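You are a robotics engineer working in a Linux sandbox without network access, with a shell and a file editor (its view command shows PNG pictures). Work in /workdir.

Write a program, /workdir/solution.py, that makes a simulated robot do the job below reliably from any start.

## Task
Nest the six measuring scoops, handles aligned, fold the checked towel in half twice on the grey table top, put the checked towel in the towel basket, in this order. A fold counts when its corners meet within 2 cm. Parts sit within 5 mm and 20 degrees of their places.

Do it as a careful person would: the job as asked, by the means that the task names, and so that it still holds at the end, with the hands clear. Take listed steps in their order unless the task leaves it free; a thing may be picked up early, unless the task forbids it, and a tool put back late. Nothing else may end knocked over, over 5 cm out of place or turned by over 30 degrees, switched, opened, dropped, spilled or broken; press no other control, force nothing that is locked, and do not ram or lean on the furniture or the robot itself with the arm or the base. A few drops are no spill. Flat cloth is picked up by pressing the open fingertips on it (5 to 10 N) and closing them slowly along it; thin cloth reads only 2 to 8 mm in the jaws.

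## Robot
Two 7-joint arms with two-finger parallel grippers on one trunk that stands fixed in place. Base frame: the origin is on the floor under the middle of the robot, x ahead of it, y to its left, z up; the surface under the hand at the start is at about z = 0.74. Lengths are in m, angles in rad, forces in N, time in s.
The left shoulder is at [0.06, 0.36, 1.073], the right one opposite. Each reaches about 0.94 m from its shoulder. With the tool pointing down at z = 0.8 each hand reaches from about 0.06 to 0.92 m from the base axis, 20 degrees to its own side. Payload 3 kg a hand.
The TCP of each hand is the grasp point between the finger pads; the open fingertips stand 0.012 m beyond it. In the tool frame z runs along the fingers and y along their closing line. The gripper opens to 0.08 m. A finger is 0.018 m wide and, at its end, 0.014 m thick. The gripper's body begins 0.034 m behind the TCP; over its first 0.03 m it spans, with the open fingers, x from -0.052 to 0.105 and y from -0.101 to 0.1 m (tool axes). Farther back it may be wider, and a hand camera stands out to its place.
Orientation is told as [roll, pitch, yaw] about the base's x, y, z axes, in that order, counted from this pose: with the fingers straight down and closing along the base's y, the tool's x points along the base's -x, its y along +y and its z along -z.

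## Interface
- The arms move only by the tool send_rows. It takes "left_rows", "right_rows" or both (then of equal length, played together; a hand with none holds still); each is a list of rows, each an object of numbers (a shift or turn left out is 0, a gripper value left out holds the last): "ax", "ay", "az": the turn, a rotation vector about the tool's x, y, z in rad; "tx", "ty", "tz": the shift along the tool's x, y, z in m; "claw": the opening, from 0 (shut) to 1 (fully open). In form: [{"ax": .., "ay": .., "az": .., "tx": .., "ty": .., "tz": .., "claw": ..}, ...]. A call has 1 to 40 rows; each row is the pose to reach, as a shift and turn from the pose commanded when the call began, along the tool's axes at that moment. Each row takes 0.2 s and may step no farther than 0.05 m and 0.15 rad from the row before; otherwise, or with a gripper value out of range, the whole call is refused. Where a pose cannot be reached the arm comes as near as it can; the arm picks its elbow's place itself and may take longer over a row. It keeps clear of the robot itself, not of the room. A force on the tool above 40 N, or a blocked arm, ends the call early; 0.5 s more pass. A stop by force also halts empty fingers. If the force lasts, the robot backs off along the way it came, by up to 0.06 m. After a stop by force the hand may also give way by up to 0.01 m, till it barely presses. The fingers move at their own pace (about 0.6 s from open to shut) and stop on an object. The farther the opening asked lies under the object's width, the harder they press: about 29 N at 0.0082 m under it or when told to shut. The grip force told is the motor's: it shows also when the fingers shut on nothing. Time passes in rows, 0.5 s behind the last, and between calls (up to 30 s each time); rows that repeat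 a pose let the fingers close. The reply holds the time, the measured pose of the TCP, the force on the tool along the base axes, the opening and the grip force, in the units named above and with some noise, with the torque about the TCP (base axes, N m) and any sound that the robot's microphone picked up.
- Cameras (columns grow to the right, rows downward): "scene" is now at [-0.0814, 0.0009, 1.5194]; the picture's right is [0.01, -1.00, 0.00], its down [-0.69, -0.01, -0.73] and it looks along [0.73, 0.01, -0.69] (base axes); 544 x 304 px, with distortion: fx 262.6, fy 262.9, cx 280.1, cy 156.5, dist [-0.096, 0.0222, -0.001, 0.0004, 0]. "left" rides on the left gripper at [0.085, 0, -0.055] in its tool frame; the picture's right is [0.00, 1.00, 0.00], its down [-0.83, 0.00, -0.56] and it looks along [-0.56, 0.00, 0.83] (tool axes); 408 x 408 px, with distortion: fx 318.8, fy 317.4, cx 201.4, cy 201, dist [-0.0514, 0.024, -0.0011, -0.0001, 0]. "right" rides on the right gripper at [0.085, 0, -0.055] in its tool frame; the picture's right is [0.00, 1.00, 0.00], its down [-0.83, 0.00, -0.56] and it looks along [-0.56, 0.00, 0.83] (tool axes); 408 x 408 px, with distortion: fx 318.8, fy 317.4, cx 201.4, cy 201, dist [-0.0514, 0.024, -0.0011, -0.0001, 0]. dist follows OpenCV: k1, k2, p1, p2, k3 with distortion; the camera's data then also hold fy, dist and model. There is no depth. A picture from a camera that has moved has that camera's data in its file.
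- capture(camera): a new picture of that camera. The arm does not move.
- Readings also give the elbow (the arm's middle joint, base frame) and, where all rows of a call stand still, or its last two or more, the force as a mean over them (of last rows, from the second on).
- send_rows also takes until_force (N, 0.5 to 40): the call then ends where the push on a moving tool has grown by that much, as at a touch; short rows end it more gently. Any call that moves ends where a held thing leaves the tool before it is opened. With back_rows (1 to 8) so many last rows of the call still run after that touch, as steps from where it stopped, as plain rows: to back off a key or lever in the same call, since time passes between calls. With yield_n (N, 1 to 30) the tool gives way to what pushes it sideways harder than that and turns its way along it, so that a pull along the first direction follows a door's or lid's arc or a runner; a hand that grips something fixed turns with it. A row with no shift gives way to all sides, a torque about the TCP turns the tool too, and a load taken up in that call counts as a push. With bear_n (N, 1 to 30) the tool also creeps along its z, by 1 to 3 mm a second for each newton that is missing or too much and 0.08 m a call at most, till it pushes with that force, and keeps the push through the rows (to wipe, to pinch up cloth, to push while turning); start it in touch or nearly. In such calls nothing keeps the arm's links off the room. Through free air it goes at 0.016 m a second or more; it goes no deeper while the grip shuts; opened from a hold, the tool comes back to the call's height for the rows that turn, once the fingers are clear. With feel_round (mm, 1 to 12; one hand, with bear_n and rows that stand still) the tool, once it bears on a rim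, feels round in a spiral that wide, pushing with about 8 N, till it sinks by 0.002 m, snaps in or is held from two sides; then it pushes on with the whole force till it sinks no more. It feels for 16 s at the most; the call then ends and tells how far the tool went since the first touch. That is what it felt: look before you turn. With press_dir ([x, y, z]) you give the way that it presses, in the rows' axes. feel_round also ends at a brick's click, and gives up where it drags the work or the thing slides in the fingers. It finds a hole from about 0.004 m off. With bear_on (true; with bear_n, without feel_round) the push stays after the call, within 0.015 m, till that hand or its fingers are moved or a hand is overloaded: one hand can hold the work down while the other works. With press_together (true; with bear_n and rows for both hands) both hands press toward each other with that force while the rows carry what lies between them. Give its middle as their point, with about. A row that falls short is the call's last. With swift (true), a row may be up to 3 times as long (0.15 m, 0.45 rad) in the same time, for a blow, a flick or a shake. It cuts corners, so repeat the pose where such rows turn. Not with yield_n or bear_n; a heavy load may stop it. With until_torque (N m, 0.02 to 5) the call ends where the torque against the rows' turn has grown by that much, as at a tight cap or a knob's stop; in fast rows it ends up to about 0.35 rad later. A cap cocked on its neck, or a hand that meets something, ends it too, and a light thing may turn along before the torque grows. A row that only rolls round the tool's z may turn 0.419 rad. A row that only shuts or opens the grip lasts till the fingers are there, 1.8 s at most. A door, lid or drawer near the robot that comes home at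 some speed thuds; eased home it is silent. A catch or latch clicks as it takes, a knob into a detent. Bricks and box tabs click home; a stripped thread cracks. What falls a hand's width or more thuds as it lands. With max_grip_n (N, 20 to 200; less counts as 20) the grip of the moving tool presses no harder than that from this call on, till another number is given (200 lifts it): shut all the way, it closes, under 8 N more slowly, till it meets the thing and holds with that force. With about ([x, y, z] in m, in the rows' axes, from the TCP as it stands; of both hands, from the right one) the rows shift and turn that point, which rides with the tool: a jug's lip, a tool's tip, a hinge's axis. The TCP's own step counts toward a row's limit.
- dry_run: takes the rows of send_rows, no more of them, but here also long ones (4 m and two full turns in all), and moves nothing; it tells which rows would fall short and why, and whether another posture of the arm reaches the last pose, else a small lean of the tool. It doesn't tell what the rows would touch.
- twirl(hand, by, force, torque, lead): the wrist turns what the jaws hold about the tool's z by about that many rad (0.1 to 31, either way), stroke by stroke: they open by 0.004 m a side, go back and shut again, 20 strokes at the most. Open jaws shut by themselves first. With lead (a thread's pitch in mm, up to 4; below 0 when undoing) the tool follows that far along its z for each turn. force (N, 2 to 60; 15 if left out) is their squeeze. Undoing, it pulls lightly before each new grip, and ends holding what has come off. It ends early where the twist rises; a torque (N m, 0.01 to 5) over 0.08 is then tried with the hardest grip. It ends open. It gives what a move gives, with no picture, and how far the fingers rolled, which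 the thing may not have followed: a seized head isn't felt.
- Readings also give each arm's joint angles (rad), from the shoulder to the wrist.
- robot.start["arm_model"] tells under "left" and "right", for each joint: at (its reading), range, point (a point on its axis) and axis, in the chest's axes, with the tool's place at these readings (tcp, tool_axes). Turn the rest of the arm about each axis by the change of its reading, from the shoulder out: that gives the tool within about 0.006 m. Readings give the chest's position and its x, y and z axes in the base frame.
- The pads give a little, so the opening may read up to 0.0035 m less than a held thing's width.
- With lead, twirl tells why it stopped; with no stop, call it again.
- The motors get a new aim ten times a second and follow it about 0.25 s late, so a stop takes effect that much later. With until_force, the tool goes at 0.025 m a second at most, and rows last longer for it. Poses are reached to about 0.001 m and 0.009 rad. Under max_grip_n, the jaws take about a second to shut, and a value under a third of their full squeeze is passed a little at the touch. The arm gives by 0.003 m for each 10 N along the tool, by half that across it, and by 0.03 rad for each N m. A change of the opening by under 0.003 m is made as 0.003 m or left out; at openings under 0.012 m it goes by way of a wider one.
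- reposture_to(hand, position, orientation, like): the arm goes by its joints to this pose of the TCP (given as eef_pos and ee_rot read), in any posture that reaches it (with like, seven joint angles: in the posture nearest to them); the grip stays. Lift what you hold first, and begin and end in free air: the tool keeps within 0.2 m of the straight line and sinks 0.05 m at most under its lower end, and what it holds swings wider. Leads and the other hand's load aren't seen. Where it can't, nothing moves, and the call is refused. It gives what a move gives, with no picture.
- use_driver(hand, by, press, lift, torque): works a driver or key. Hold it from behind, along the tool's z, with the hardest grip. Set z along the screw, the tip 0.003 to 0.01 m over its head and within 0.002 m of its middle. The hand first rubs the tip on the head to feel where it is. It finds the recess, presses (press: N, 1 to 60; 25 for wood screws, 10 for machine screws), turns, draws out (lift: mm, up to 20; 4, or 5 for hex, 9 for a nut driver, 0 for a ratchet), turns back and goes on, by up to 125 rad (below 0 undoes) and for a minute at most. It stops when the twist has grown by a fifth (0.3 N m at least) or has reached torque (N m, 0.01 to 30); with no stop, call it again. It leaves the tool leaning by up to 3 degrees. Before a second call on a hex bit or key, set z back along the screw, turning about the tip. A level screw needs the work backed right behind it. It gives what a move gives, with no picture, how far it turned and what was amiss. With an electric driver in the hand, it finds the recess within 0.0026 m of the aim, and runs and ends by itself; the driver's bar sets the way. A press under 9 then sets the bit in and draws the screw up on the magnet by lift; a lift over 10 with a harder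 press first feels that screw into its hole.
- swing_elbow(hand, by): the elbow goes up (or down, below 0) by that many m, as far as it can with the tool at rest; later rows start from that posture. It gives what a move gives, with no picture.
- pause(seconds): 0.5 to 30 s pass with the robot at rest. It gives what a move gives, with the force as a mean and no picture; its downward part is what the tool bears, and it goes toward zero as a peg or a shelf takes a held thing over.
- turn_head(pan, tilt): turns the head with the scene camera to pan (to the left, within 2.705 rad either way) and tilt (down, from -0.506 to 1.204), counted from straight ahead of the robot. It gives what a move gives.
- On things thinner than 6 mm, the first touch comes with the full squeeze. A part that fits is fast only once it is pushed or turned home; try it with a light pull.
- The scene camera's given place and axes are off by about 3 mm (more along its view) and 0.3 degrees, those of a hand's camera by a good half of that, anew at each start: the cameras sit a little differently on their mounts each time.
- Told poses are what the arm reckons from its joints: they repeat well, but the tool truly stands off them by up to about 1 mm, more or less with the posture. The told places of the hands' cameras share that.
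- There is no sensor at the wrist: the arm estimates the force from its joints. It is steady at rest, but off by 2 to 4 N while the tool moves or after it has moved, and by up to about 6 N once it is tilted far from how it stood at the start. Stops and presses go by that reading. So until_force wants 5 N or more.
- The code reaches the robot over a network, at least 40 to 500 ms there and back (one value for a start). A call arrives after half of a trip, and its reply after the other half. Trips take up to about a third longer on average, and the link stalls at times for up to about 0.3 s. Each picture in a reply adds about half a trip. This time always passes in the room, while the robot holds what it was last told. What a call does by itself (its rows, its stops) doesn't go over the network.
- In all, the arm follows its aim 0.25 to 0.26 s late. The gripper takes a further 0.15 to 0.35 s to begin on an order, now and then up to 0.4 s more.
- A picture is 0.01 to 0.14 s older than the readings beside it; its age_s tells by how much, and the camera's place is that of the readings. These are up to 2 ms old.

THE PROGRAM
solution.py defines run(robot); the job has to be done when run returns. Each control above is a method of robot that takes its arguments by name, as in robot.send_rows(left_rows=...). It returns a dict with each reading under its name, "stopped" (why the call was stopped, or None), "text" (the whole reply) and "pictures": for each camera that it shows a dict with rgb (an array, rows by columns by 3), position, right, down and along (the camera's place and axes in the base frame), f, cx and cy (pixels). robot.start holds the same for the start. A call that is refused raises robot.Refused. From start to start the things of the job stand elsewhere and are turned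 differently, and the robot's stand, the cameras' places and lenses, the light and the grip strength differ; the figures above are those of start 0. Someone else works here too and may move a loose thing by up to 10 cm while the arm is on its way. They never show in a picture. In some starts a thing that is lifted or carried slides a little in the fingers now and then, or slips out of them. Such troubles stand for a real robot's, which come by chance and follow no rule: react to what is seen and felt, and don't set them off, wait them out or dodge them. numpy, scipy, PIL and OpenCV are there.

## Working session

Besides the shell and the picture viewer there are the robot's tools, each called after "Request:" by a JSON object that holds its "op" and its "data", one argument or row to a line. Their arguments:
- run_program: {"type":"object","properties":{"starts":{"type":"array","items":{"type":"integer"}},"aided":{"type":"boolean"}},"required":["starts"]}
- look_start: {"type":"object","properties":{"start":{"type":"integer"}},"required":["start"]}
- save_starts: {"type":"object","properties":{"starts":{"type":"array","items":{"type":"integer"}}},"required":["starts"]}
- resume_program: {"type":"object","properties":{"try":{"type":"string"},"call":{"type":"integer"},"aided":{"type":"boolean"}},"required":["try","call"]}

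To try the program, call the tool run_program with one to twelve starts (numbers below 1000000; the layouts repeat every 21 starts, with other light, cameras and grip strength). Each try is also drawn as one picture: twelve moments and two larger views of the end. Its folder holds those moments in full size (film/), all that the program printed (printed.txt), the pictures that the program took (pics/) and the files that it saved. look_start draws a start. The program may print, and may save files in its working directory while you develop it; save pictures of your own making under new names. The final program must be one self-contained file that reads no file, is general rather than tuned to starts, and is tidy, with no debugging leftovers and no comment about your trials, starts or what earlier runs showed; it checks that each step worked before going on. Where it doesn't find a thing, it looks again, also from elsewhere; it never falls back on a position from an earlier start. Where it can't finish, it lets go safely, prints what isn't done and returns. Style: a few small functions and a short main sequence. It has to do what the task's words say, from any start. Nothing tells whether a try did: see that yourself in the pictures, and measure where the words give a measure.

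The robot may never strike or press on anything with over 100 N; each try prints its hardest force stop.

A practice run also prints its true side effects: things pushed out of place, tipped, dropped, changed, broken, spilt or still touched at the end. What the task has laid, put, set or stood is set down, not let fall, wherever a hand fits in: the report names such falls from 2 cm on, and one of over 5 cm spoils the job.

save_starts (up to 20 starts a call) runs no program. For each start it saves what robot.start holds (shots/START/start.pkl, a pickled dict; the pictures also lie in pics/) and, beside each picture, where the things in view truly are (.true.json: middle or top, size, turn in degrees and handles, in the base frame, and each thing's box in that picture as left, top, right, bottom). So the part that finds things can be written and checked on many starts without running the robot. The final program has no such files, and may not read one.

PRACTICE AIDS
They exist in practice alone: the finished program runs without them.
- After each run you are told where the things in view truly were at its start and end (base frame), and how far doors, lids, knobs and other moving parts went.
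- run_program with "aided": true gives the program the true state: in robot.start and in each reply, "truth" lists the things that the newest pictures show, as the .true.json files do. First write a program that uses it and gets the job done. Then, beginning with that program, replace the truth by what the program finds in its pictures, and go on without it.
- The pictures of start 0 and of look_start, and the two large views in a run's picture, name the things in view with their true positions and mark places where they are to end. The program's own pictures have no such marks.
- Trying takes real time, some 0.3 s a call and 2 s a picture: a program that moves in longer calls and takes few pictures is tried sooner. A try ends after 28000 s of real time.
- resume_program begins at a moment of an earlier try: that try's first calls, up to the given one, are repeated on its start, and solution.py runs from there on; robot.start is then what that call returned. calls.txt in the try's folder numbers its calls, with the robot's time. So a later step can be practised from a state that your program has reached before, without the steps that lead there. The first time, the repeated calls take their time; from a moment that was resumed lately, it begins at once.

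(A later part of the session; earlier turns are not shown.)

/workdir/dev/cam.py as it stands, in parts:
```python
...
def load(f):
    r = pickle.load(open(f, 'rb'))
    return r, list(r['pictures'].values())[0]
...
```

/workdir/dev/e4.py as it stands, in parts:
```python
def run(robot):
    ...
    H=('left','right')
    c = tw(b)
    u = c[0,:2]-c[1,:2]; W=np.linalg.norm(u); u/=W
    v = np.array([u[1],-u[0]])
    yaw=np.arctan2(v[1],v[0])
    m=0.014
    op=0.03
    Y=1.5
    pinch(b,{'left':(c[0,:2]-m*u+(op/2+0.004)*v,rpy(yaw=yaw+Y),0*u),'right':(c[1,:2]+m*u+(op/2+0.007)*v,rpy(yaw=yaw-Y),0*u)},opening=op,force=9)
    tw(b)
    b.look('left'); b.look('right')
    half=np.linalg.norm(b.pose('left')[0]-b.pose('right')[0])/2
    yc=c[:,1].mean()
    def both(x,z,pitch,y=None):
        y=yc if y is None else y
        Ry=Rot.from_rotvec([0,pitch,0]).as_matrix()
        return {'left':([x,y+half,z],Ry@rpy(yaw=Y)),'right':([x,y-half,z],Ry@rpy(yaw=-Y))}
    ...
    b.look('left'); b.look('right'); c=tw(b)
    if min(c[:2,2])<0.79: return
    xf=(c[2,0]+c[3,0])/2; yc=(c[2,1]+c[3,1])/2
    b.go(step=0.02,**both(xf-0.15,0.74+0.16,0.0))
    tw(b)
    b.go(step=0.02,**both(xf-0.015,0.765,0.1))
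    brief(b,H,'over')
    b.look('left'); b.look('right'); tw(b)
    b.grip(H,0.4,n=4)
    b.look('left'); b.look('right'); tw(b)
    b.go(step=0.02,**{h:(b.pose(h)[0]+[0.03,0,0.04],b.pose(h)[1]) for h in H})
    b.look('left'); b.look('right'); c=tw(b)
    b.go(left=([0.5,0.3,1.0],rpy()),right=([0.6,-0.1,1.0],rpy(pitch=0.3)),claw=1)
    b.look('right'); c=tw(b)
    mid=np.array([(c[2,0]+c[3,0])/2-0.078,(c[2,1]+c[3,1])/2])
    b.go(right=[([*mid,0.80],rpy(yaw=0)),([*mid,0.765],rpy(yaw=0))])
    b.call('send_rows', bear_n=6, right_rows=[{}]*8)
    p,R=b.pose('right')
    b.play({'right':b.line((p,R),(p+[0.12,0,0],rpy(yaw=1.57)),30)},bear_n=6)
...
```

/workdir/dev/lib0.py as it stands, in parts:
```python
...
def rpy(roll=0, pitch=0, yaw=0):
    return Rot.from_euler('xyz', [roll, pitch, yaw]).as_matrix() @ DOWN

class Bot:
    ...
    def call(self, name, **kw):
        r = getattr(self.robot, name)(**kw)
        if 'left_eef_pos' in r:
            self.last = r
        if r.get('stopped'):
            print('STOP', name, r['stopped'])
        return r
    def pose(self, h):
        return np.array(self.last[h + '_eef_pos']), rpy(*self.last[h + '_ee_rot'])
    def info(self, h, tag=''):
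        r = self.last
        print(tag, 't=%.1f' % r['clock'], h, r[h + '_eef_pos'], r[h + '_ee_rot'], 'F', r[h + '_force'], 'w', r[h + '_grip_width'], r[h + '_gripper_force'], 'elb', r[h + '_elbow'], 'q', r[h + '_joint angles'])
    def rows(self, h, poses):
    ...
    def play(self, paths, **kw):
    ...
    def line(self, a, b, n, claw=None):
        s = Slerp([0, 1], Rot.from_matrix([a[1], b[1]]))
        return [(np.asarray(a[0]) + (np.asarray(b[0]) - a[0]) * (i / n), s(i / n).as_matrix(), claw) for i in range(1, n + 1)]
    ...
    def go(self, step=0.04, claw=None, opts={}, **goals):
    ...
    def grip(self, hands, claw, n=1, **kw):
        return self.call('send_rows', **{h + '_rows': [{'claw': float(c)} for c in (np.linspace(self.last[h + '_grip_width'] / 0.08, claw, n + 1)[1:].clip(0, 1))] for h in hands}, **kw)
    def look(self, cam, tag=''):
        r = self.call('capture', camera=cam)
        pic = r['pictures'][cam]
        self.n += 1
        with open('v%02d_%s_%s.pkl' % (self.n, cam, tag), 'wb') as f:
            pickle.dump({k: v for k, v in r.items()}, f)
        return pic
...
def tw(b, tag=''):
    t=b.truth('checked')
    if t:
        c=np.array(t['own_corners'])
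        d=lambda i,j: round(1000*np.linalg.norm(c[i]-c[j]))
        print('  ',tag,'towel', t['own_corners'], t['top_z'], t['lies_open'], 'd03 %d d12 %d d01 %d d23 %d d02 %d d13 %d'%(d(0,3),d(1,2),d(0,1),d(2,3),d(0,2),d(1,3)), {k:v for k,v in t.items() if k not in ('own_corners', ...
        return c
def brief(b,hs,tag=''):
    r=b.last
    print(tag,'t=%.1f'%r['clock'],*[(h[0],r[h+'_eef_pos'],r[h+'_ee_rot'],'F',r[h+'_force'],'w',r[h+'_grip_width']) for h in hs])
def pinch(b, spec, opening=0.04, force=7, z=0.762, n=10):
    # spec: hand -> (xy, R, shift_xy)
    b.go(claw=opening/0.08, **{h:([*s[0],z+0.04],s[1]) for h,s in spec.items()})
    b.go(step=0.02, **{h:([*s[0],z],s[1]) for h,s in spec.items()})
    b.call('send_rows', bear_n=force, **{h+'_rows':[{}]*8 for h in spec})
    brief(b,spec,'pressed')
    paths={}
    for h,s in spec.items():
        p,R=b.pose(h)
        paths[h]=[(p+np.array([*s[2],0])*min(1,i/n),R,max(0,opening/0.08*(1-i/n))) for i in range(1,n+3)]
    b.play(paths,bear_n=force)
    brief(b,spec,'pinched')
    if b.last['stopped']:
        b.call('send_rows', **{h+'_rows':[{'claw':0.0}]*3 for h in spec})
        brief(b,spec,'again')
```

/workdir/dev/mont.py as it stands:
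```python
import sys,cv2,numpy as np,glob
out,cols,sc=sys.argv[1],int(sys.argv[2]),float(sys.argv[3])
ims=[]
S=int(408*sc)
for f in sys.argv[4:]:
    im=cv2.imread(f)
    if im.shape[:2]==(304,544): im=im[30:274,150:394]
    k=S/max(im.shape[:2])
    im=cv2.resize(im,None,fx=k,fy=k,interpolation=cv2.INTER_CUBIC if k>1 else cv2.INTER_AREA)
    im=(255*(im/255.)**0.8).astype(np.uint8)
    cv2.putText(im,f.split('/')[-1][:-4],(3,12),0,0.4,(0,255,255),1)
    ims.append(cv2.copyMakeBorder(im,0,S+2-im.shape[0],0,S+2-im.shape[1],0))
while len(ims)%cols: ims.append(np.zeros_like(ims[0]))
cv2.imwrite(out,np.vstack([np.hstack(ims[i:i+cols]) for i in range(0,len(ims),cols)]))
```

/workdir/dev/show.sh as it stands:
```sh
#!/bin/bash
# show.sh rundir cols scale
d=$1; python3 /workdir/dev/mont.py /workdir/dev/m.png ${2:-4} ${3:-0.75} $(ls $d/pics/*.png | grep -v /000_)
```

View /workdir/dev/m.png

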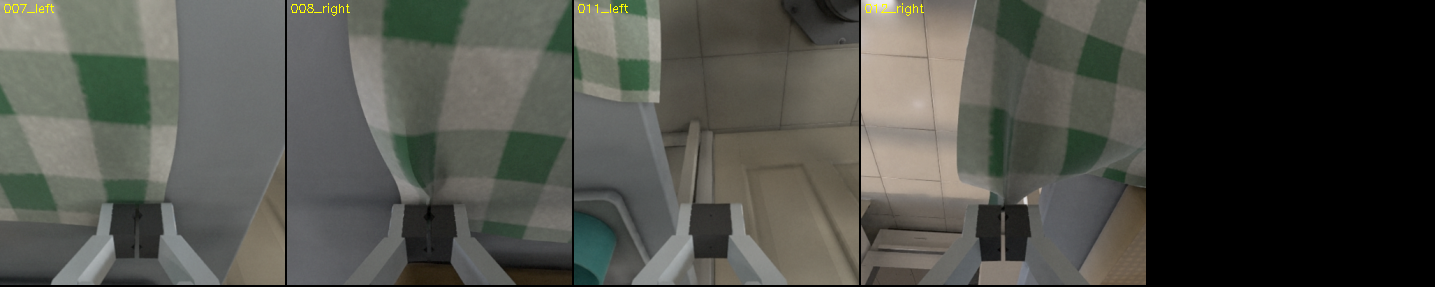

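```bash
cd /workdir/dev; cat > ik.py <<'E'
import pickle, numpy as np
from scipy.spatial.transform import Rotation as Rot
from scipy.optimize import least_squares
D=pickle.load(open('/workdir/shots/0/start.pkl','rb'))
AM=D['arm_model']; CH=np.array([0,0,1.073])
DOWN=np.diag([-1.,1,-1])
def rod(a,t):
    K=np.array([[0,-a[2],a[1]],[a[2],0,-a[0]],[-a[1],a[0],0]])
    return np.eye(3)+np.sin(t)*K+(1-np.cos(t))*K@K
def fk(h,q):
    m=AM[h]; R=np.eye(3); p=np.zeros(3); pts=[];axs=[]
    for i in range(7):
        a=np.array(m['axis'][i]); a/=np.linalg.norm(a); c=np.array(m['point'][i])
        pts.append(R@c+p+CH); axs.append(R@a)
        Ri=rod(a,q[i]-m['at'][i]); p=p+R@(c-Ri@c); R=R@Ri
    return R@np.array(m['tcp'])+p+CH, R@np.array(m['tool_axes']).T, np.array(pts), np.array(axs)
def ik(h,P,Rt,q0,iters=60):
    rng=np.array(AM[h]['range']); q=np.array(q0,float)
    for k in range(iters):
        p,R,pts,axs=fk(h,q)
        e=np.r_[P-p,0.3*Rot.from_matrix(Rt@R.T).as_rotvec()]
        if np.linalg.norm(e)<3e-4: break
        J=np.vstack([np.cross(axs,p-pts).T,0.3*axs.T])
        free=np.ones(7,bool)
        for _ in range(3):
            Jf=J*free
            dq=Jf.T@np.linalg.solve(Jf@Jf.T+1e-4*np.eye(6),e)
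            bad=((q<=rng[:,0]+1e-6)&(dq<0))|((q>=rng[:,1]-1e-6)&(dq>0))
            if not bad.any(): break
            free&=~bad
        dq*=min(1,0.4/max(1e-9,np.abs(dq).max()))
        q=np.clip(q+dq,rng[:,0],rng[:,1])
    return q,np.linalg.norm(e),pts[3]
def tilt(h,az,th,yaw):
    # fingers lean toward azimuth az by th
    ax=np.array([np.sin(az),-np.cos(az),0])
    return rod(ax,th)@rod([0,0,1],yaw)@DOWN
if __name__=='__main__':
    np.set_printoptions(precision=2,suppress=True,linewidth=160)
    h='left'
    for y in (0.26,0.08,-0.04):
      for az in (0,-0.785):
        for cam in (1,-1):
          out=[]
          q=np.array([0.312, 0.649, 0.14, 2.068, -0.201, 0.435, 0.606])
          P=np.array([0.51,y,0.745])
          for f in np.linspace(0,1,6):
              q,e,el=ik(h,P,tilt(h,az,0,f*(az+cam*1.57)),q)
          for th in np.radians(np.arange(0,91,5)):
              q,e,el=ik(h,P,tilt(h,az,th,az+cam*1.57),q)
              if e>1e-3: break
              if round(np.degrees(th))%15==0 and th>0.4: out.append((round(np.degrees(th)),el,q))
          print('y',y,'az',az,'cam','in' if cam>0 else 'out','max',round(np.degrees(th)))
          for o in out[:3]: print('     ',*o)
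E
python3 ik.py
```

```text
y 0.26 az 0 cam in max 30
y 0.26 az 0 cam out max 30
y 0.26 az -0.785 cam in max 40
      30 [0.31 0.46 1.26] [-0.55  0.74  0.57  2.62 -0.1  -0.45  0.71]
y 0.26 az -0.785 cam out max 40
      30 [0.32 0.37 1.27] [-0.05  0.67 -0.02  2.53 -0.79 -0.58 -1.64]
y 0.08 az 0 cam in max 45
      30 [0.2  0.12 1.25] [ 1.16  0.75 -0.41  2.4   0.39 -0.33  2.08]
y 0.08 az 0 cam out max 90
      30 [0.24 0.18 1.28] [ 0.9   0.66 -0.4   2.12 -2.04  0.07  1.09]
      45 [0.23 0.18 1.28] [ 0.89  0.62 -0.27  2.21 -2.28  0.44  1.37]
      60 [0.22 0.16 1.28] [ 0.98  0.65 -0.25  2.29 -2.31  0.79  1.51]
y 0.08 az -0.785 cam in max 35
      30 [0.32 0.28 1.26] [ 0.22  0.71  0.28  2.44 -0.02 -0.48  1.2 ]
y 0.08 az -0.785 cam out max 35
      30 [0.28 0.2  1.25] [ 0.72  0.74 -0.33  2.37 -0.68 -0.58 -1.14]
y -0.04 az 0 cam in max 70
      30 [0.13 0.07 1.21] [ 1.49  0.92 -0.58  2.12  0.65 -0.04  2.08]
      45 [0.08 0.04 1.15] [ 1.68  1.12 -0.68  2.1   0.89 -0.22  2.08]
      60 [0.01 0.04 1.06] [ 1.9   1.44 -0.8   2.02  1.22 -0.25  2.08]
y -0.04 az 0 cam out max 90
      30 [0.24 0.16 1.26] [ 0.91  0.72 -0.23  2.01 -1.37  0.21  0.53]
      45 [0.2  0.13 1.25] [ 1.13  0.76 -0.38  1.99 -1.81  0.35  1.08]
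      60 [0.18 0.11 1.24] [ 1.25  0.8  -0.39  2.03 -1.95  0.63  1.32]
y -0.04 az -0.785 cam in max 40
      30 [0.28 0.19 1.25] [ 0.65  0.76  0.07  2.22  0.   -0.35  1.47]
y -0.04 az -0.785 cam out max 40
      30 [0.23 0.12 1.21] [ 1.14  0.92 -0.63  2.05 -1.01 -0.53 -0.42]
```

```bash
cd /workdir; python3 - <<'E'
s=open('dev/lib0.py').read()
i=s.index('def pinch(')
s=s[:i]+'''def pinch(b, spec, opening=0.04, force=8, z=0.762, n=10):
    # spec: hand -> (xy, R, shift_xy)
    b.go(claw=opening/0.08, **{h:([*s[0],z+0.04],s[1]) for h,s in spec.items()})
    b.go(step=0.02, **{h:([*s[0],z],s[1]) for h,s in spec.items()})
    b.call('send_rows', bear_n=force, **{h+'_rows':[{}]*8 for h in spec})
    brief(b,spec,'pressed')
    b.play({h:[(b.pose(h)[0],s[1],None)]*4 for h,s in spec.items()},bear_n=force)
    brief(b,spec,'levelled')
    paths={}
    for h,s in spec.items():
        p,R=b.pose(h)
        paths[h]=[(p+np.array([*s[2],0])*min(1,i/n),s[1],max(0,opening/0.08*(1-i/n))) for i in range(1,n+3)]
    b.play(paths,bear_n=force)
    brief(b,spec,'pinched')
    if b.last['stopped']:
        b.call('send_rows', **{h+'_rows':[{'claw':0.0}]*3 for h in spec})
        brief(b,spec,'again')
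'''
open('dev/lib0.py','w').write(s)
s=open('dev/e4.py').read()
s=s.replace('op=0.03','op=0.044').replace('op/2+0.004','op/2+0.007').replace('m=0.014','m=0.016')
s=s.replace('''    b.grip(H,0.4,n=4)
    b.look('left'); b.look('right'); tw(b)
    b.go(step=0.02,**{h:(b.pose(h)[0]+[0.03,0,0.04],b.pose(h)[1]) for h in H})''','''    b.grip(H,0.3,n=3)
    b.look('left'); b.look('right'); tw(b)
    b.go(step=0.008,**{h:(b.pose(h)[0]+[0.045,0,0.0],b.pose(h)[1]) for h in H})
    b.go(step=0.02,**{h:(b.pose(h)[0]+[0.0,0,0.04],b.pose(h)[1]) for h in H})''')
open('dev/e4.py','w').write(s)
E
cat dev/lib0.py dev/e4.py > solution.py
```

```text
(no output)
```

Request:
{"op": "run_program", "data": {
  "starts": [0],
  "aided": true
}}

```text
start 0: the program ran to its end; ended at 45 s after 30 calls; force stops 0; side effects: none; picture: runs/009_start0/film.png
truly, at the start (base frame, m): orange measuring scoop middle [0.735, 0.281, 0.769], turned 90.0 degrees; yellow measuring scoop middle [0.835, 0.276, 0.769], turned 90.0 degrees; purple measuring scoop middle [0.785, 0.358, 0.769], turned -90.0 degrees; red measuring scoop middle [0.677, 0.362, 0.769], turned -90.0 degrees; blue measuring scoop middle [0.589, 0.373, 0.768], turned -90.0 degrees; checked towel middle [0.725, -0.074, 0.741], its own corners [[0.55, 0.135, 0.741], [0.577, -0.287, 0.741], [0.893, -0.277, 0.741], [0.866, 0.145, 0.742]], 100% lying open; grey table top top [0.78, -0.06, 0.74], turned -90.0 degrees; towel basket top [0.723, -0.44, 0.744], turned -90.0 degrees; teal measuring scoop middle [0.625, 0.285, 0.769], turned 90.0 degrees; door lever middle [0.389, 0.622, 1.021], turned to -0.0 degrees (shut 0.0, open 40.0); draining tray middle [0.723, 0.315, 0.747], turned -90.0 degrees
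truly, at the end (base frame, m): orange measuring scoop middle [0.735, 0.281, 0.769], turned 90.0 degrees; yellow measuring scoop middle [0.835, 0.276, 0.769], turned 90.0 degrees; purple measuring scoop middle [0.785, 0.358, 0.769], turned -90.0 degrees; red measuring scoop middle [0.677, 0.362, 0.769], turned -90.0 degrees; blue measuring scoop middle [0.589, 0.373, 0.768], turned -90.0 degrees; checked towel middle [0.728, -0.074, 0.743], its own corners [[0.517, -0.024, 0.744], [0.928, -0.061, 0.745], [0.941, -0.023, 0.741], [0.521, -0.006, 0.741]], 47% lying open; grey table top top [0.78, -0.06, 0.74], turned -90.0 degrees; towel basket top [0.723, -0.44, 0.744], turned -90.0 degrees; teal measuring scoop middle [0.625, 0.285, 0.769], turned 90.0 degrees; draining tray middle [0.723, 0.315, 0.747], turned -90.0 degrees; door lever middle [0.389, 0.622, 1.021], turned to -0.0 degrees (shut 0.0, open 40.0)
truly, parts that move: door lever turns from 0 (shut) to 40 (open) degrees: -0 at the start, -0 to -0 on the way, -0 at the end
20 {}
pressed t=6.7 ('l', [0.5805, 0.1204, 0.7538], [0.0, 0.005, 1.56], 'F', [-0.5, 2.3, 9.8], 'w', 0.044) ('r', [0.6052, -0.2687, 0.7544], [0.005, 0.0, -1.436], 'F', [-1.4, 0.1, 10.0], 'w', 0.044)
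levelled t=8.1 ('l', [0.5804, 0.1204, 0.7538], [0.0, 0.005, 1.56], 'F', [-0.2, 2.2, 9.2], 'w', 0.044) ('r', [0.6052, -0.2687, 0.7544], [0.002, 0.0, -1.436], 'F', [-1.7, 0.4, 10.3], 'w', 0.044)
pinched t=13.0 ('l', [0.5812, 0.1204, 0.7538], [-0.004, -0.002, 1.571], 'F', [0.1, 2.2, 9.7], 'w', 0.0025) ('r', [0.6056, -0.2682, 0.7545], [-0.003, 0.005, -1.435], 'F', [-1.0, 1.9, 9.3], 'w', 0.0025)
    towel [[0.568, 0.134, 0.74], [0.593, -0.284, 0.741], [0.873, -0.278, 0.741], [0.847, 0.144, 0.742]] 0.757 0.96 d03 279 d12 280 d01 419 d23 423 d02 513 d13 498 {}
pulled t=16.5 ('l', [0.4599, 0.1239, 0.8394], [0.003, -0.003, 1.503], 'F', [0.2, 0.8, 0.1], 'w', 0.0025) ('r', [0.4598, -0.2658, 0.8399], [-0.002, 0.002, -1.499], 'F', [-0.7, 0.6, 2.4], 'w', 0.0025)
    towel [[0.457, 0.138, 0.811], [0.453, -0.28, 0.812], [0.686, -0.294, 0.741], [0.686, 0.13, 0.742]] 0.842 0.81 d03 239 d12 244 d01 418 d23 424 d02 494 d13 477 {}
    towel [[0.534, 0.126, 0.872], [0.53, -0.291, 0.872], [0.693, -0.298, 0.741], [0.673, 0.125, 0.742]] 0.903 0.56 d03 190 d12 209 d01 417 d23 423 d02 471 d13 459 {}
over t=21.0 ('l', [0.6705, 0.1117, 0.7648], [0.103, 0.009, 1.498], 'F', [0.9, 1.3, 1.1], 'w', 0.0025) ('r', [0.6702, -0.2763, 0.7643], [-0.103, 0.007, -1.504], 'F', [0.1, -0.2, 1.7], 'w', 0.0025)
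    towel [[0.657, 0.126, 0.744], [0.654, -0.291, 0.744], [0.693, -0.298, 0.741], [0.673, 0.124, 0.742]] 0.767 0.47 d03 16 d12 40 d01 417 d23 422 d02 426 d13 415 {}
    towel [[0.652, 0.126, 0.744], [0.65, -0.29, 0.745], [0.693, -0.298, 0.741], [0.673, 0.124, 0.741]] 0.758 0.47 d03 21 d12 44 d01 416 d23 422 d02 426 d13 415 {}
    towel [[0.656, 0.126, 0.744], [0.654, -0.29, 0.744], [0.693, -0.298, 0.741], [0.673, 0.124, 0.741]] 0.758 0.47 d03 17 d12 40 d01 416 d23 422 d02 426 d13 414 {}
    towel [[0.656, 0.126, 0.744], [0.654, -0.29, 0.744], [0.693, -0.298, 0.741], [0.673, 0.124, 0.741]] 0.758 0.47 d03 17 d12 40 d01 416 d23 422 d02 426 d13 414 {}
turned t=40.8 ('l', [0.4995, 0.2994, 0.9999], [0.0, -0.003, 0.001], 'F', [0.7, 1.2, -0.9], 'w', 0.0799) ('r', [0.726, -0.087, 0.7551], [-0.004, 0.0, 1.572], 'F', [-1.6, 2.2, 6.1], 'w', 0.0798)
    towel [[0.517, -0.024, 0.744], [0.928, -0.061, 0.745], [0.941, -0.023, 0.741], [0.521, -0.006, 0.741]] 0.757 0.47 d03 19 d12 40 d01 413 d23 420 d02 424 d13 411 {}
```

```bash
cd /workdir; d=$(ls -d runs/* | tail -1); head -6 $d/printed.txt; dev/show.sh $d 5 0.7
```

```text
    towel [[0.55, 0.135, 0.741], [0.577, -0.287, 0.741], [0.893, -0.277, 0.741], [0.866, 0.145, 0.742]] 0.743 1.0 d03 316 d12 316 d01 423 d23 423 d02 536 d13 520 {}
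pressed t=6.7 ('l', [0.5805, 0.1204, 0.7538], [0.0, 0.005, 1.56], 'F', [-0.5, 2.3, 9.8], 'w', 0.044) ('r', [0.6052, -0.2687, 0.7544], [0.005, 0.0, -1.436], 'F', [-1.4, 0.1, 10.0], 'w', 0.044)
levelled t=8.1 ('l', [0.5804, 0.1204, 0.7538], [0.0, 0.005, 1.56], 'F', [-0.2, 2.2, 9.2], 'w', 0.044) ('r', [0.6052, -0.2687, 0.7544], [0.002, 0.0, -1.436], 'F', [-1.7, 0.4, 10.3], 'w', 0.044)
pinched t=13.0 ('l', [0.5812, 0.1204, 0.7538], [-0.004, -0.002, 1.571], 'F', [0.1, 2.2, 9.7], 'w', 0.0025) ('r', [0.6056, -0.2682, 0.7545], [-0.003, 0.005, -1.435], 'F', [-1.0, 1.9, 9.3], 'w', 0.0025)
    towel [[0.568, 0.134, 0.74], [0.593, -0.284, 0.741], [0.873, -0.278, 0.741], [0.847, 0.144, 0.742]] 0.757 0.96 d03 279 d12 280 d01 419 d23 423 d02 513 d13 498 {}
pulled t=16.5 ('l', [0.4599, 0.1239, 0.8394], [0.003, -0.003, 1.503], 'F', [0.2, 0.8, 0.1], 'w', 0.0025) ('r', [0.4598, -0.2658, 0.8399], [-0.002, 0.002, -1.499], 'F', [-0.7, 0.6, 2.4], 'w', 0.0025)
```

View /workdir/dev/m.png

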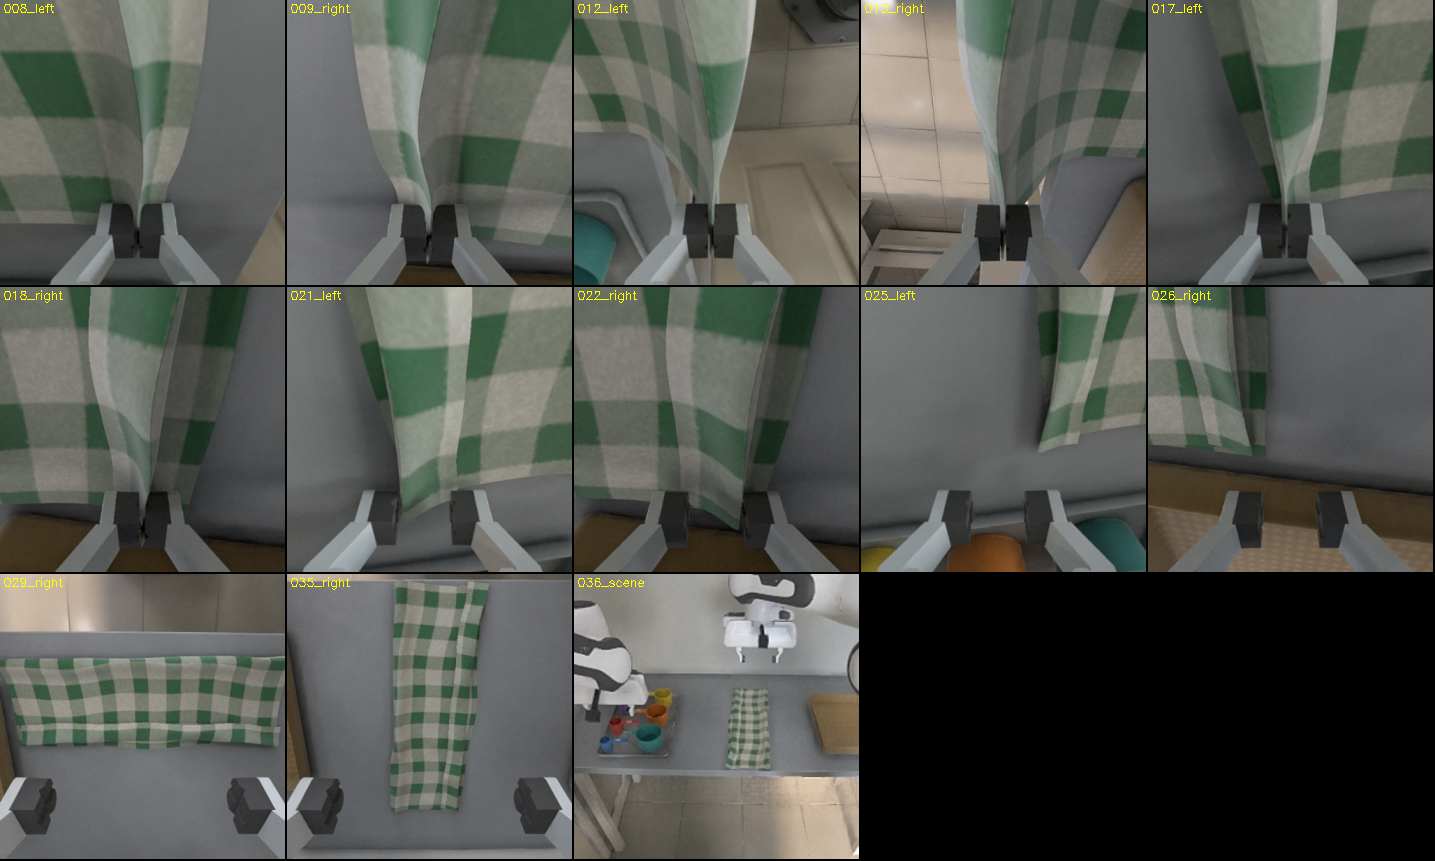

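```bash
cd /workdir; cat > dev/e5.py <<'E'
def rot(axis,a): return Rot.from_rotvec(np.array(axis,float)*a).as_matrix()
def run(robot):
    b = Bot(robot)
    H=('left','right')
    c = tw(b)
    A=(c[0,:2]+c[3,:2])/2; B=(c[1,:2]+c[2,:2])/2
    u=(A-B)/np.linalg.norm(A-B); yaw=np.arctan2(-u[0],u[1])
    m=0.02; op=0.05; Y=1.55
    pinch(b,{'left':(A-m*u,rpy(yaw=yaw+Y),0*u),'right':(B+m*u,rpy(yaw=yaw-Y),0*u)},opening=op,force=8)
    tw(b)
    half=np.linalg.norm(b.pose('left')[0]-b.pose('right')[0])/2
    yc=-0.06
    def both(x,z,pitch):
        Ry=rot([0,1,0],pitch)
        return {'left':([x,yc+half,z],Ry@rpy(yaw=Y)),'right':([x,yc-half,z],Ry@rpy(yaw=-Y))}
    b.go(step=0.02,**{h:(b.pose(h)[0]+[0,0,0.16],b.pose(h)[1]) for h in H})
    b.go(step=0.02,**both(0.76,0.92,0.0))
    brief(b,H,'up')
    b.look('scene'); c=tw(b)
    if max(c[:,2])<0.745: return
    b.go(step=0.015,**both(0.565,0.762,-0.25))
    brief(b,H,'over')
    b.look('left'); tw(b)
    b.grip(H,0.4,n=3)
    b.look('left'); tw(b)
    b.go(step=0.01,**{h:(b.pose(h)[0]+[-0.03,0,0.03],b.pose(h)[1]) for h in H})
    b.go(left=([0.5,0.3,1.0],rpy()),right=([0.6,-0.1,1.0],rpy(pitch=0.3)),claw=1)
    b.look('right'); c=tw(b)
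    mid=np.array([c[:,0].mean()-0.078,c[:,1].mean()])
    pinch(b,{'right':(mid,rpy(),0*u)},opening=0.06,force=8)
    b.look('right'); tw(b)
    b.go(step=0.02,right=([*mid,0.98],rpy()),left=([mid[0],0.3,0.95],rpy(yaw=-1.57)))
    b.go(step=0.02,right=([mid[0],mid[1]+0.12,0.98],rpy()),left=([mid[0],0.3,0.95],rpy(yaw=-1.57)))
    b.look('scene'); b.look('left'); b.look('right');tw(b)
    b.go(step=0.015,right=([mid[0],mid[1]-0.15,0.765],rpy(roll=0.25)))
    b.look('right');tw(b)
    b.grip(['right'],0.4,n=3)
    b.go(step=0.01,right=(b.pose('right')[0]+[0,-0.03,0.03],b.pose('right')[1]))
    b.go(right=([0.62,-0.1,0.95],rpy(pitch=0.3)),claw=1)
    b.look('right'); tw(b)
E
cat dev/lib0.py dev/e5.py > solution.py
```

```text
(no output)
```

Request:
{"op": "run_program", "data": {
  "starts": [0],
  "aided": true
}}

```text
start 0: the program ran to its end; ended at 60 s after 32 calls; force stops 0; side effects: none; picture: runs/010_start0/film.png
truly, at the start (base frame, m): orange measuring scoop middle [0.735, 0.281, 0.769], turned 90.0 degrees; yellow measuring scoop middle [0.835, 0.276, 0.769], turned 90.0 degrees; purple measuring scoop middle [0.785, 0.358, 0.769], turned -90.0 degrees; red measuring scoop middle [0.677, 0.362, 0.769], turned -90.0 degrees; blue measuring scoop middle [0.589, 0.373, 0.768], turned -90.0 degrees; checked towel middle [0.725, -0.074, 0.741], its own corners [[0.55, 0.135, 0.741], [0.577, -0.287, 0.741], [0.893, -0.277, 0.741], [0.866, 0.145, 0.742]], 100% lying open; grey table top top [0.78, -0.06, 0.74], turned -90.0 degrees; towel basket top [0.723, -0.44, 0.744], turned -90.0 degrees; teal measuring scoop middle [0.625, 0.285, 0.769], turned 90.0 degrees; door lever middle [0.389, 0.622, 1.021], turned to -0.0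 degrees (shut 0.0, open 40.0); draining tray middle [0.723, 0.315, 0.747], turned -90.0 degrees
truly, at the end (base frame, m): orange measuring scoop middle [0.735, 0.281, 0.769], turned 90.0 degrees; yellow measuring scoop middle [0.835, 0.276, 0.769], turned 90.0 degrees; purple measuring scoop middle [0.785, 0.358, 0.769], turned -90.0 degrees; red measuring scoop middle [0.677, 0.362, 0.769], turned -90.0 degrees; blue measuring scoop middle [0.589, 0.373, 0.768], turned -90.0 degrees; checked towel middle [0.617, -0.097, 0.754], its own corners [[0.569, 0.076, 0.745], [0.637, -0.069, 0.741], [0.63, -0.019, 0.741], [0.655, -0.015, 0.741]], 26% lying open; grey table top top [0.78, -0.06, 0.74], turned -90.0 degrees; towel basket top [0.723, -0.44, 0.744], turned -90.0 degrees; teal measuring scoop middle [0.625, 0.285, 0.769], turned 90.0 degrees; draining tray middle [0.723, 0.315, 0.747], turned -90.0 degrees; door lever middle [0.389, 0.622, 1.021], turned to -0.0 degrees (shut 0.0, open 40.0); towel basket middle [0.723, -0.44, 0.76], turned -90.0 degrees
truly, parts that move: door lever turns from 0 (shut) to 40 (open) degrees: -0 at the start, -0 to -0 on the way, -0 at the end
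 'F', [-1.7, 2.0, 8.7], 'w', 0.05) ('r', [0.734, -0.2618, 0.7546], [0.004, 0.002, -1.492], 'F', [-0.2, 1.4, 7.0], 'w', 0.05)
pinched t=17.5 ('l', [0.7115, 0.1194, 0.7539], [0.0, 0.005, 1.615], 'F', [-2.0, 0.5, 8.2], 'w', 0.0025) ('r', [0.7339, -0.2615, 0.7545], [0.002, -0.002, -1.485], 'F', [-1.1, 0.5, 8.0], 'w', 0.0062)
    towel [[0.574, 0.137, 0.741], [0.601, -0.286, 0.741], [0.874, -0.279, 0.741], [0.847, 0.143, 0.742]] 0.756 0.91 d03 273 d12 273 d01 424 d23 423 d02 513 d13 495 {}
up t=21.8 ('l', [0.7606, 0.1306, 0.9203], [0.001, -0.005, 1.553], 'F', [-2.3, 1.7, -0.2], 'w', 0.0024) ('r', [0.7597, -0.2507, 0.9197], [-0.003, -0.002, -1.542], 'F', [-1.7, 1.1, -0.1], 'w', 0.0024)
    towel [[0.765, 0.159, 0.768], [0.762, -0.263, 0.763], [0.781, -0.275, 0.766], [0.77, 0.147, 0.764]] 0.922 0.13 d03 14 d12 23 d01 422 d23 422 d02 434 d13 410 {}
over t=26.6 ('l', [0.5643, 0.131, 0.761], [-0.251, -0.004, 1.552], 'F', [0.7, 0.2, 0.5], 'w', 0.0024) ('r', [0.5653, -0.2492, 0.762], [0.246, 0.002, -1.551], 'F', [1.1, 1.2, 2.0], 'w', 0.0024)
    towel [[0.702, 0.16, 0.741], [0.706, -0.264, 0.741], [0.709, -0.276, 0.742], [0.71, 0.147, 0.743]] 0.764 0.53 d03 15 d12 12 d01 424 d23 423 d02 436 d13 411 {}
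    towel [[0.703, 0.16, 0.741], [0.706, -0.264, 0.741], [0.709, -0.276, 0.742], [0.711, 0.147, 0.743]] 0.756 0.53 d03 15 d12 12 d01 424 d23 423 d02 436 d13 411 {}
    towel [[0.703, 0.16, 0.741], [0.706, -0.264, 0.741], [0.709, -0.276, 0.742], [0.711, 0.147, 0.743]] 0.756 0.53 d03 15 d12 12 d01 424 d23 423 d02 436 d13 411 {}
pressed t=39.2 ('r', [0.6297, -0.0585, 0.7551], [0.002, 0.0, 0.0], 'F', [-0.3, -0.8, 8.0], 'w', 0.0596)
levelled t=40.5 ('r', [0.6299, -0.0584, 0.7551], [0.002, -0.002, 0.0], 'F', [-0.4, -0.9, 7.6], 'w', 0.0596)
pinched t=43.7 ('r', [0.63, -0.0582, 0.7552], [0.0, 0.001, 0.0], 'F', [0.5, 1.0, 7.7], 'w', 0.0108)
    towel [[0.703, 0.139, 0.741], [0.704, -0.243, 0.741], [0.707, -0.253, 0.743], [0.711, 0.126, 0.743]] 0.774 0.47 d03 15 d12 11 d01 382 d23 379 d02 392 d13 369 {}
    towel [[0.608, 0.131, 0.741], [0.643, -0.029, 0.741], [0.651, 0.058, 0.76], [0.672, 0.096, 0.773]] 0.982 0.13 d03 80 d12 89 d01 164 d23 45 d02 87 d13 132 {}
    towel [[0.57, 0.075, 0.744], [0.637, -0.069, 0.741], [0.63, -0.02, 0.741], [0.655, -0.017, 0.741]] 0.778 0.25 d03 125 d12 49 d01 159 d23 25 d02 112 d13 55 {}
    towel [[0.569, 0.076, 0.745], [0.637, -0.069, 0.741], [0.63, -0.019, 0.741], [0.655, -0.015, 0.741]] 0.78 0.26 d03 125 d12 50 d01 160 d23 25 d02 113 d13 57 {}
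```

```bash
cd /workdir; d=$(ls -d runs/* | tail -1); head -6 $d/printed.txt; dev/show.sh $d 5 0.7
```

```text
    towel [[0.55, 0.135, 0.741], [0.577, -0.287, 0.741], [0.893, -0.277, 0.741], [0.866, 0.145, 0.742]] 0.743 1.0 d03 316 d12 316 d01 423 d23 423 d02 536 d13 520 {}
pressed t=7.9 ('l', [0.7109, 0.1198, 0.7539], [-0.002, 0.005, 1.615], 'F', [-0.8, 0.9, 7.4], 'w', 0.05) ('r', [0.734, -0.2618, 0.7545], [0.002, -0.005, -1.484], 'F', [-1.0, 1.5, 8.6], 'w', 0.05)
levelled t=9.3 ('l', [0.7115, 0.1194, 0.7538], [0.0, -0.002, 1.614], 'F', [-1.7, 2.0, 8.7], 'w', 0.05) ('r', [0.734, -0.2618, 0.7546], [0.004, 0.002, -1.492], 'F', [-0.2, 1.4, 7.0], 'w', 0.05)
pinched t=17.5 ('l', [0.7115, 0.1194, 0.7539], [0.0, 0.005, 1.615], 'F', [-2.0, 0.5, 8.2], 'w', 0.0025) ('r', [0.7339, -0.2615, 0.7545], [0.002, -0.002, -1.485], 'F', [-1.1, 0.5, 8.0], 'w', 0.0062)
    towel [[0.574, 0.137, 0.741], [0.601, -0.286, 0.741], [0.874, -0.279, 0.741], [0.847, 0.143, 0.742]] 0.756 0.91 d03 273 d12 273 d01 424 d23 423 d02 513 d13 495 {}
up t=21.8 ('l', [0.7606, 0.1306, 0.9203], [0.001, -0.005, 1.553], 'F', [-2.3, 1.7, -0.2], 'w', 0.0024) ('r', [0.7597, -0.2507, 0.9197], [-0.003, -0.002, -1.542], 'F', [-1.7, 1.1, -0.1], 'w', 0.0024)
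```

View /workdir/dev/m.png

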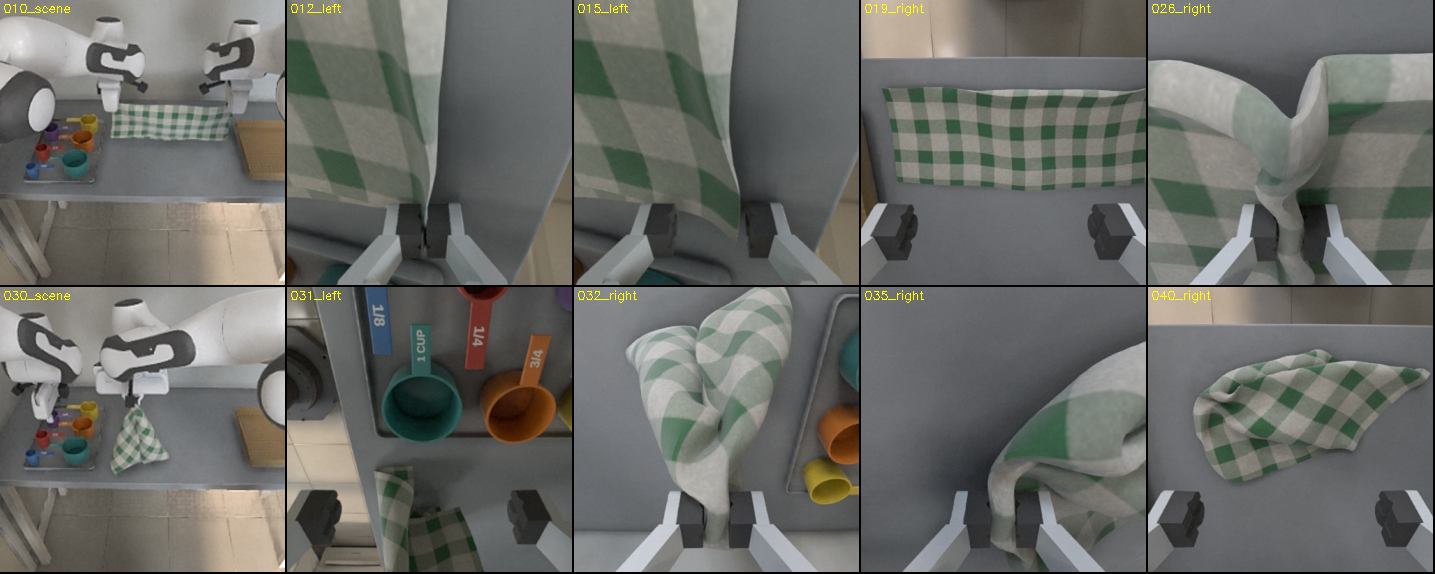

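```bash
cd /workdir; sed -n 10,20p runs/010_start0/calls.txt; cat > dev/e6.py <<'E'
def rot(axis,a): return Rot.from_rotvec(np.array(axis,float)*a).as_matrix()
def slide(b,h,at,yaw0,to,yaw1,force=6):
    b.go(claw=1,**{h:[([*at,0.80],rpy(yaw=yaw0)),([*at,0.765],rpy(yaw=yaw0))]})
    b.call('send_rows', bear_n=force, **{h+'_rows':[{}]*8})
    p,R=b.pose(h)
    b.play({h:b.line((p,R),([*to,p[2]],rpy(yaw=yaw1)),24)},bear_n=force)
    b.go(**{h:(b.pose(h)[0]+[0,0,0.06],b.pose(h)[1])})
def run(robot):
    b = Bot(robot)
    H=('left','right')
    c = tw(b)
    mid=np.array([c[:,0].mean()-0.078,c[:,1].mean()])
    slide(b,'right',mid,0,[0.745,-0.04],1.57)
    b.go(right=([0.7,-0.06,1.03],rpy(pitch=0.3)))
    b.look('right'); c=tw(b)
    A=(c[0,:2]+c[3,:2])/2; B=(c[1,:2]+c[2,:2])/2
    v=(B-A)/np.linalg.norm(A-B); yaw=np.arctan2(v[1],v[0]); u=np.array([-v[1],v[0]])
    E=(A+B)/2
    m=0.018; op=0.06; Y=1.57; W=0.158
    b.go(left=([*(E+(W+0.1)*u),0.9],rpy(yaw=yaw-Y)),right=([*(E-0.05*u),0.9],rpy(yaw=yaw+Y)))
    spec={'left':(E+(W-m)*u,rpy(yaw=yaw-Y),0*u),'right':(E+m*u,rpy(yaw=yaw+Y),0*u)}
    print(robot.dry_run(**{h+'_rows':b.rows(h,[([*s[0],0.80],s[1],None)]) for h,s in spec.items()})['text'])
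    pinch(b,spec,opening=op,force=8)
    b.info('left'); b.info('right')
    tw(b); b.look('scene'); b.look('left'); b.look('right')
    half=np.linalg.norm(b.pose('left')[0]-b.pose('right')[0])/2
    yc=-0.03
    def both(x,z,pitch):
        Ry=rot([0,1,0],pitch)
        return {'left':([x,yc+half,z],Ry@rpy(yaw=-Y)),'right':([x,yc-half,z],Ry@rpy(yaw=Y))}
    b.go(step=0.02,**{h:(b.pose(h)[0]+[0,0,0.2],b.pose(h)[1]) for h in H})
    b.go(step=0.02,**both(0.81,0.97,-0.25))
    brief(b,H,'up')
    b.look('scene'); c=tw(b)
    if max(c[:,2])<0.745: return
    b.go(step=0.015,**both(0.56,0.765,-0.25))
    brief(b,H,'over')
    b.look('left'); tw(b)
    b.grip(H,0.5,n=3)
    b.look('left'); tw(b)
    b.go(step=0.01,**{h:[(b.pose(h)[0]+[-0.03,0,0.0],b.pose(h)[1]),(b.pose(h)[0]+[-0.04,0,0.04],b.pose(h)[1])] for h in H})
    b.go(left=([0.5,0.3,1.0],rpy()),right=([0.64,-0.05,0.95],rpy(pitch=0.3)),claw=1)
    b.look('right'); c=tw(b)
E
cat dev/lib0.py dev/e6.py > solution.py
```

```text
10 26.6 s capture
11 28.4 s send_rows
12 28.5 s capture
13 30.1 s send_rows
14 34.0 s send_rows
15 34.1 s capture
16 36.0 s send_rows
17 37.0 s send_rows
18 39.2 s send_rows
19 40.5 s send_rows
20 43.7 s send_rows
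```

Request:
{"op": "resume_program", "data": {
  "try": "010_start0",
  "call": 15,
  "aided": true
}}

```text
start 0: the program ran to its end; ended at 68 s after 19 calls; force stops 0; side effects: none; picture: runs/011_start0/film.png
truly, at the start (base frame, m): orange measuring scoop middle [0.735, 0.281, 0.769], turned 90.0 degrees; yellow measuring scoop middle [0.835, 0.276, 0.769], turned 90.0 degrees; purple measuring scoop middle [0.785, 0.358, 0.769], turned -90.0 degrees; red measuring scoop middle [0.677, 0.362, 0.769], turned -90.0 degrees; blue measuring scoop middle [0.589, 0.373, 0.768], turned -90.0 degrees; checked towel middle [0.725, -0.074, 0.741], its own corners [[0.55, 0.135, 0.741], [0.577, -0.287, 0.741], [0.893, -0.277, 0.741], [0.866, 0.145, 0.742]], 100% lying open; grey table top top [0.78, -0.06, 0.74], turned -90.0 degrees; towel basket top [0.723, -0.44, 0.744], turned -90.0 degrees; teal measuring scoop middle [0.625, 0.285, 0.769], turned 90.0 degrees; door lever middle [0.389, 0.622, 1.021], turned to -0.0 degrees (shut 0.0, open 40.0); draining tray middle [0.723, 0.315, 0.747], turned -90.0 degrees
truly, at the end (base frame, m): orange measuring scoop middle [0.735, 0.281, 0.769], turned 90.0 degrees; yellow measuring scoop middle [0.846, 0.304, 0.769], turned 90.0 degrees; purple measuring scoop middle [0.785, 0.358, 0.769], turned -90.0 degrees; red measuring scoop middle [0.677, 0.362, 0.769], turned -90.0 degrees; blue measuring scoop middle [0.589, 0.373, 0.768], turned -90.0 degrees; checked towel middle [0.749, -0.044, 0.742], its own corners [[0.546, 0.063, 0.741], [0.961, -0.016, 0.741], [0.974, -0.015, 0.742], [0.56, 0.069, 0.743]], 54% lying open; grey table top top [0.78, -0.06, 0.74], turned -90.0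 degrees; draining tray middle [0.723, 0.315, 0.747], turned -90.0 degrees; teal measuring scoop middle [0.625, 0.285, 0.769], turned 90.0 degrees
truly, parts that move: door lever turns from 0 (shut) to 40 (open) degrees: -0 at the start, -0 to -0 on the way, -0 at the end
    towel [[0.703, 0.16, 0.741], [0.706, -0.264, 0.741], [0.709, -0.276, 0.742], [0.711, 0.147, 0.743]] 0.756 0.53 d03 15 d12 12 d01 424 d23 423 d02 436 d13 411 {}
    towel [[0.546, 0.063, 0.741], [0.961, -0.016, 0.741], [0.974, -0.015, 0.742], [0.56, 0.069, 0.743]] 0.756 0.54 d03 15 d12 13 d01 422 d23 422 d02 435 d13 410 {}
left hand would fall short: row 1 (row 1: the arm would meet the other arm; short by 0.008 m and 0.0 rad; another posture of the arm reaches the last pose)
right hand would fall short: row 1 (row 1: the arm is stretched; short by 0.014 m and 0.0 rad; no clear posture reaches the last pose from here; it does with the tool turned by [-0.105, -0.506, 0.0] rad about the base axes)
pressed t=59.1 ('l', [0.788, 0.1673, 0.7806], [-0.002, -0.002, -1.764], 'F', [0.1, 0.1, 2.3], 'w', 0.0596) ('r', [0.7601, 0.0347, 0.7913], [-0.005, 0.003, 1.374], 'F', [-0.7, -0.5, 3.3], 'w', 0.0596)
levelled t=60.5 ('l', [0.7879, 0.1672, 0.7743], [-0.002, -0.002, -1.764], 'F', [-0.3, 0.7, 1.8], 'w', 0.0596) ('r', [0.7591, 0.0341, 0.7854], [0.005, -0.003, 1.373], 'F', [0.9, -0.2, 2.5], 'w', 0.0596)
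pinched t=63.1 ('l', [0.7883, 0.1675, 0.7585], [0.002, 0.009, -1.765], 'F', [0.2, 1.5, 1.2], 'w', 0.0357) ('r', [0.7581, 0.0337, 0.7737], [-0.002, 0.0, 1.379], 'F', [-0.1, 0.3, 2.3], 'w', 0.0356)
 t=63.1 left [0.7883, 0.1675, 0.7585] [0.002, 0.009, -1.765] F [0.2, 1.5, 1.2] w 0.0357 0.1 elb [0.382, 0.406, 1.0449] q [-0.391, 1.599, 1.333, 1.105, -1.497, 1.349, -1.054]
 t=63.1 right [0.7581, 0.0337, 0.7737] [-0.002, 0.0, 1.379] F [-0.1, 0.3, 2.3] w 0.0356 0.1 elb [0.3431, -0.2022, 1.0321] q [0.452, 1.447, 0.218, 0.471, -0.23, 1.232, -0.822]
    towel [[0.546, 0.063, 0.741], [0.961, -0.016, 0.741], [0.974, -0.015, 0.742], [0.56, 0.069, 0.743]] 0.756 0.54 d03 15 d12 13 d01 422 d23 422 d02 435 d13 410 {}
up t=68.1 ('l', [0.7913, 0.1456, 0.9606], [0.047, 0.009, -1.731], 'F', [-0.5, 1.0, 0.6], 'w', 0.0357) ('r', [0.7722, 0.0008, 0.9724], [-0.061, 0.0, 1.429], 'F', [0.2, 1.9, 1.4], 'w', 0.0356)
    towel [[0.546, 0.063, 0.741], [0.961, -0.016, 0.741], [0.974, -0.015, 0.742], [0.56, 0.069, 0.743]] 0.756 0.54 d03 15 d12 13 d01 422 d23 422 d02 435 d13 410 {}
```

```bash
cd /workdir; d=$(ls -d runs/* | tail -1); echo $d; head -9 $d/printed.txt; dev/show.sh $d 5 0.7
```

```text
runs/011_start0
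    towel [[0.703, 0.16, 0.741], [0.706, -0.264, 0.741], [0.709, -0.276, 0.742], [0.711, 0.147, 0.743]] 0.756 0.53 d03 15 d12 12 d01 424 d23 423 d02 436 d13 411 {}
    towel [[0.546, 0.063, 0.741], [0.961, -0.016, 0.741], [0.974, -0.015, 0.742], [0.56, 0.069, 0.743]] 0.756 0.54 d03 15 d12 13 d01 422 d23 422 d02 435 d13 410 {}
left hand would fall short: row 1 (row 1: the arm would meet the other arm; short by 0.008 m and 0.0 rad; another posture of the arm reaches the last pose)
right hand would fall short: row 1 (row 1: the arm is stretched; short by 0.014 m and 0.0 rad; no clear posture reaches the last pose from here; it does with the tool turned by [-0.105, -0.506, 0.0] rad about the base axes)
pressed t=59.1 ('l', [0.788, 0.1673, 0.7806], [-0.002, -0.002, -1.764], 'F', [0.1, 0.1, 2.3], 'w', 0.0596) ('r', [0.7601, 0.0347, 0.7913], [-0.005, 0.003, 1.374], 'F', [-0.7, -0.5, 3.3], 'w', 0.0596)
levelled t=60.5 ('l', [0.7879, 0.1672, 0.7743], [-0.002, -0.002, -1.764], 'F', [-0.3, 0.7, 1.8], 'w', 0.0596) ('r', [0.7591, 0.0341, 0.7854], [0.005, -0.003, 1.373], 'F', [0.9, -0.2, 2.5], 'w', 0.0596)
pinched t=63.1 ('l', [0.7883, 0.1675, 0.7585], [0.002, 0.009, -1.765], 'F', [0.2, 1.5, 1.2], 'w', 0.0357) ('r', [0.7581, 0.0337, 0.7737], [-0.002, 0.0, 1.379], 'F', [-0.1, 0.3, 2.3], 'w', 0.0356)
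 t=63.1 left [0.7883, 0.1675, 0.7585] [0.002, 0.009, -1.765] F [0.2, 1.5, 1.2] w 0.0357 0.1 elb [0.382, 0.406, 1.0449] q [-0.391, 1.599, 1.333, 1.105, -1.497, 1.349, -1.054]
 t=63.1 right [0.7581, 0.0337, 0.7737] [-0.002, 0.0, 1.379] F [-0.1, 0.3, 2.3] w 0.0356 0.1 elb [0.3431, -0.2022, 1.0321] q [0.452, 1.447, 0.218, 0.471, -0.23, 1.232, -0.822]
```

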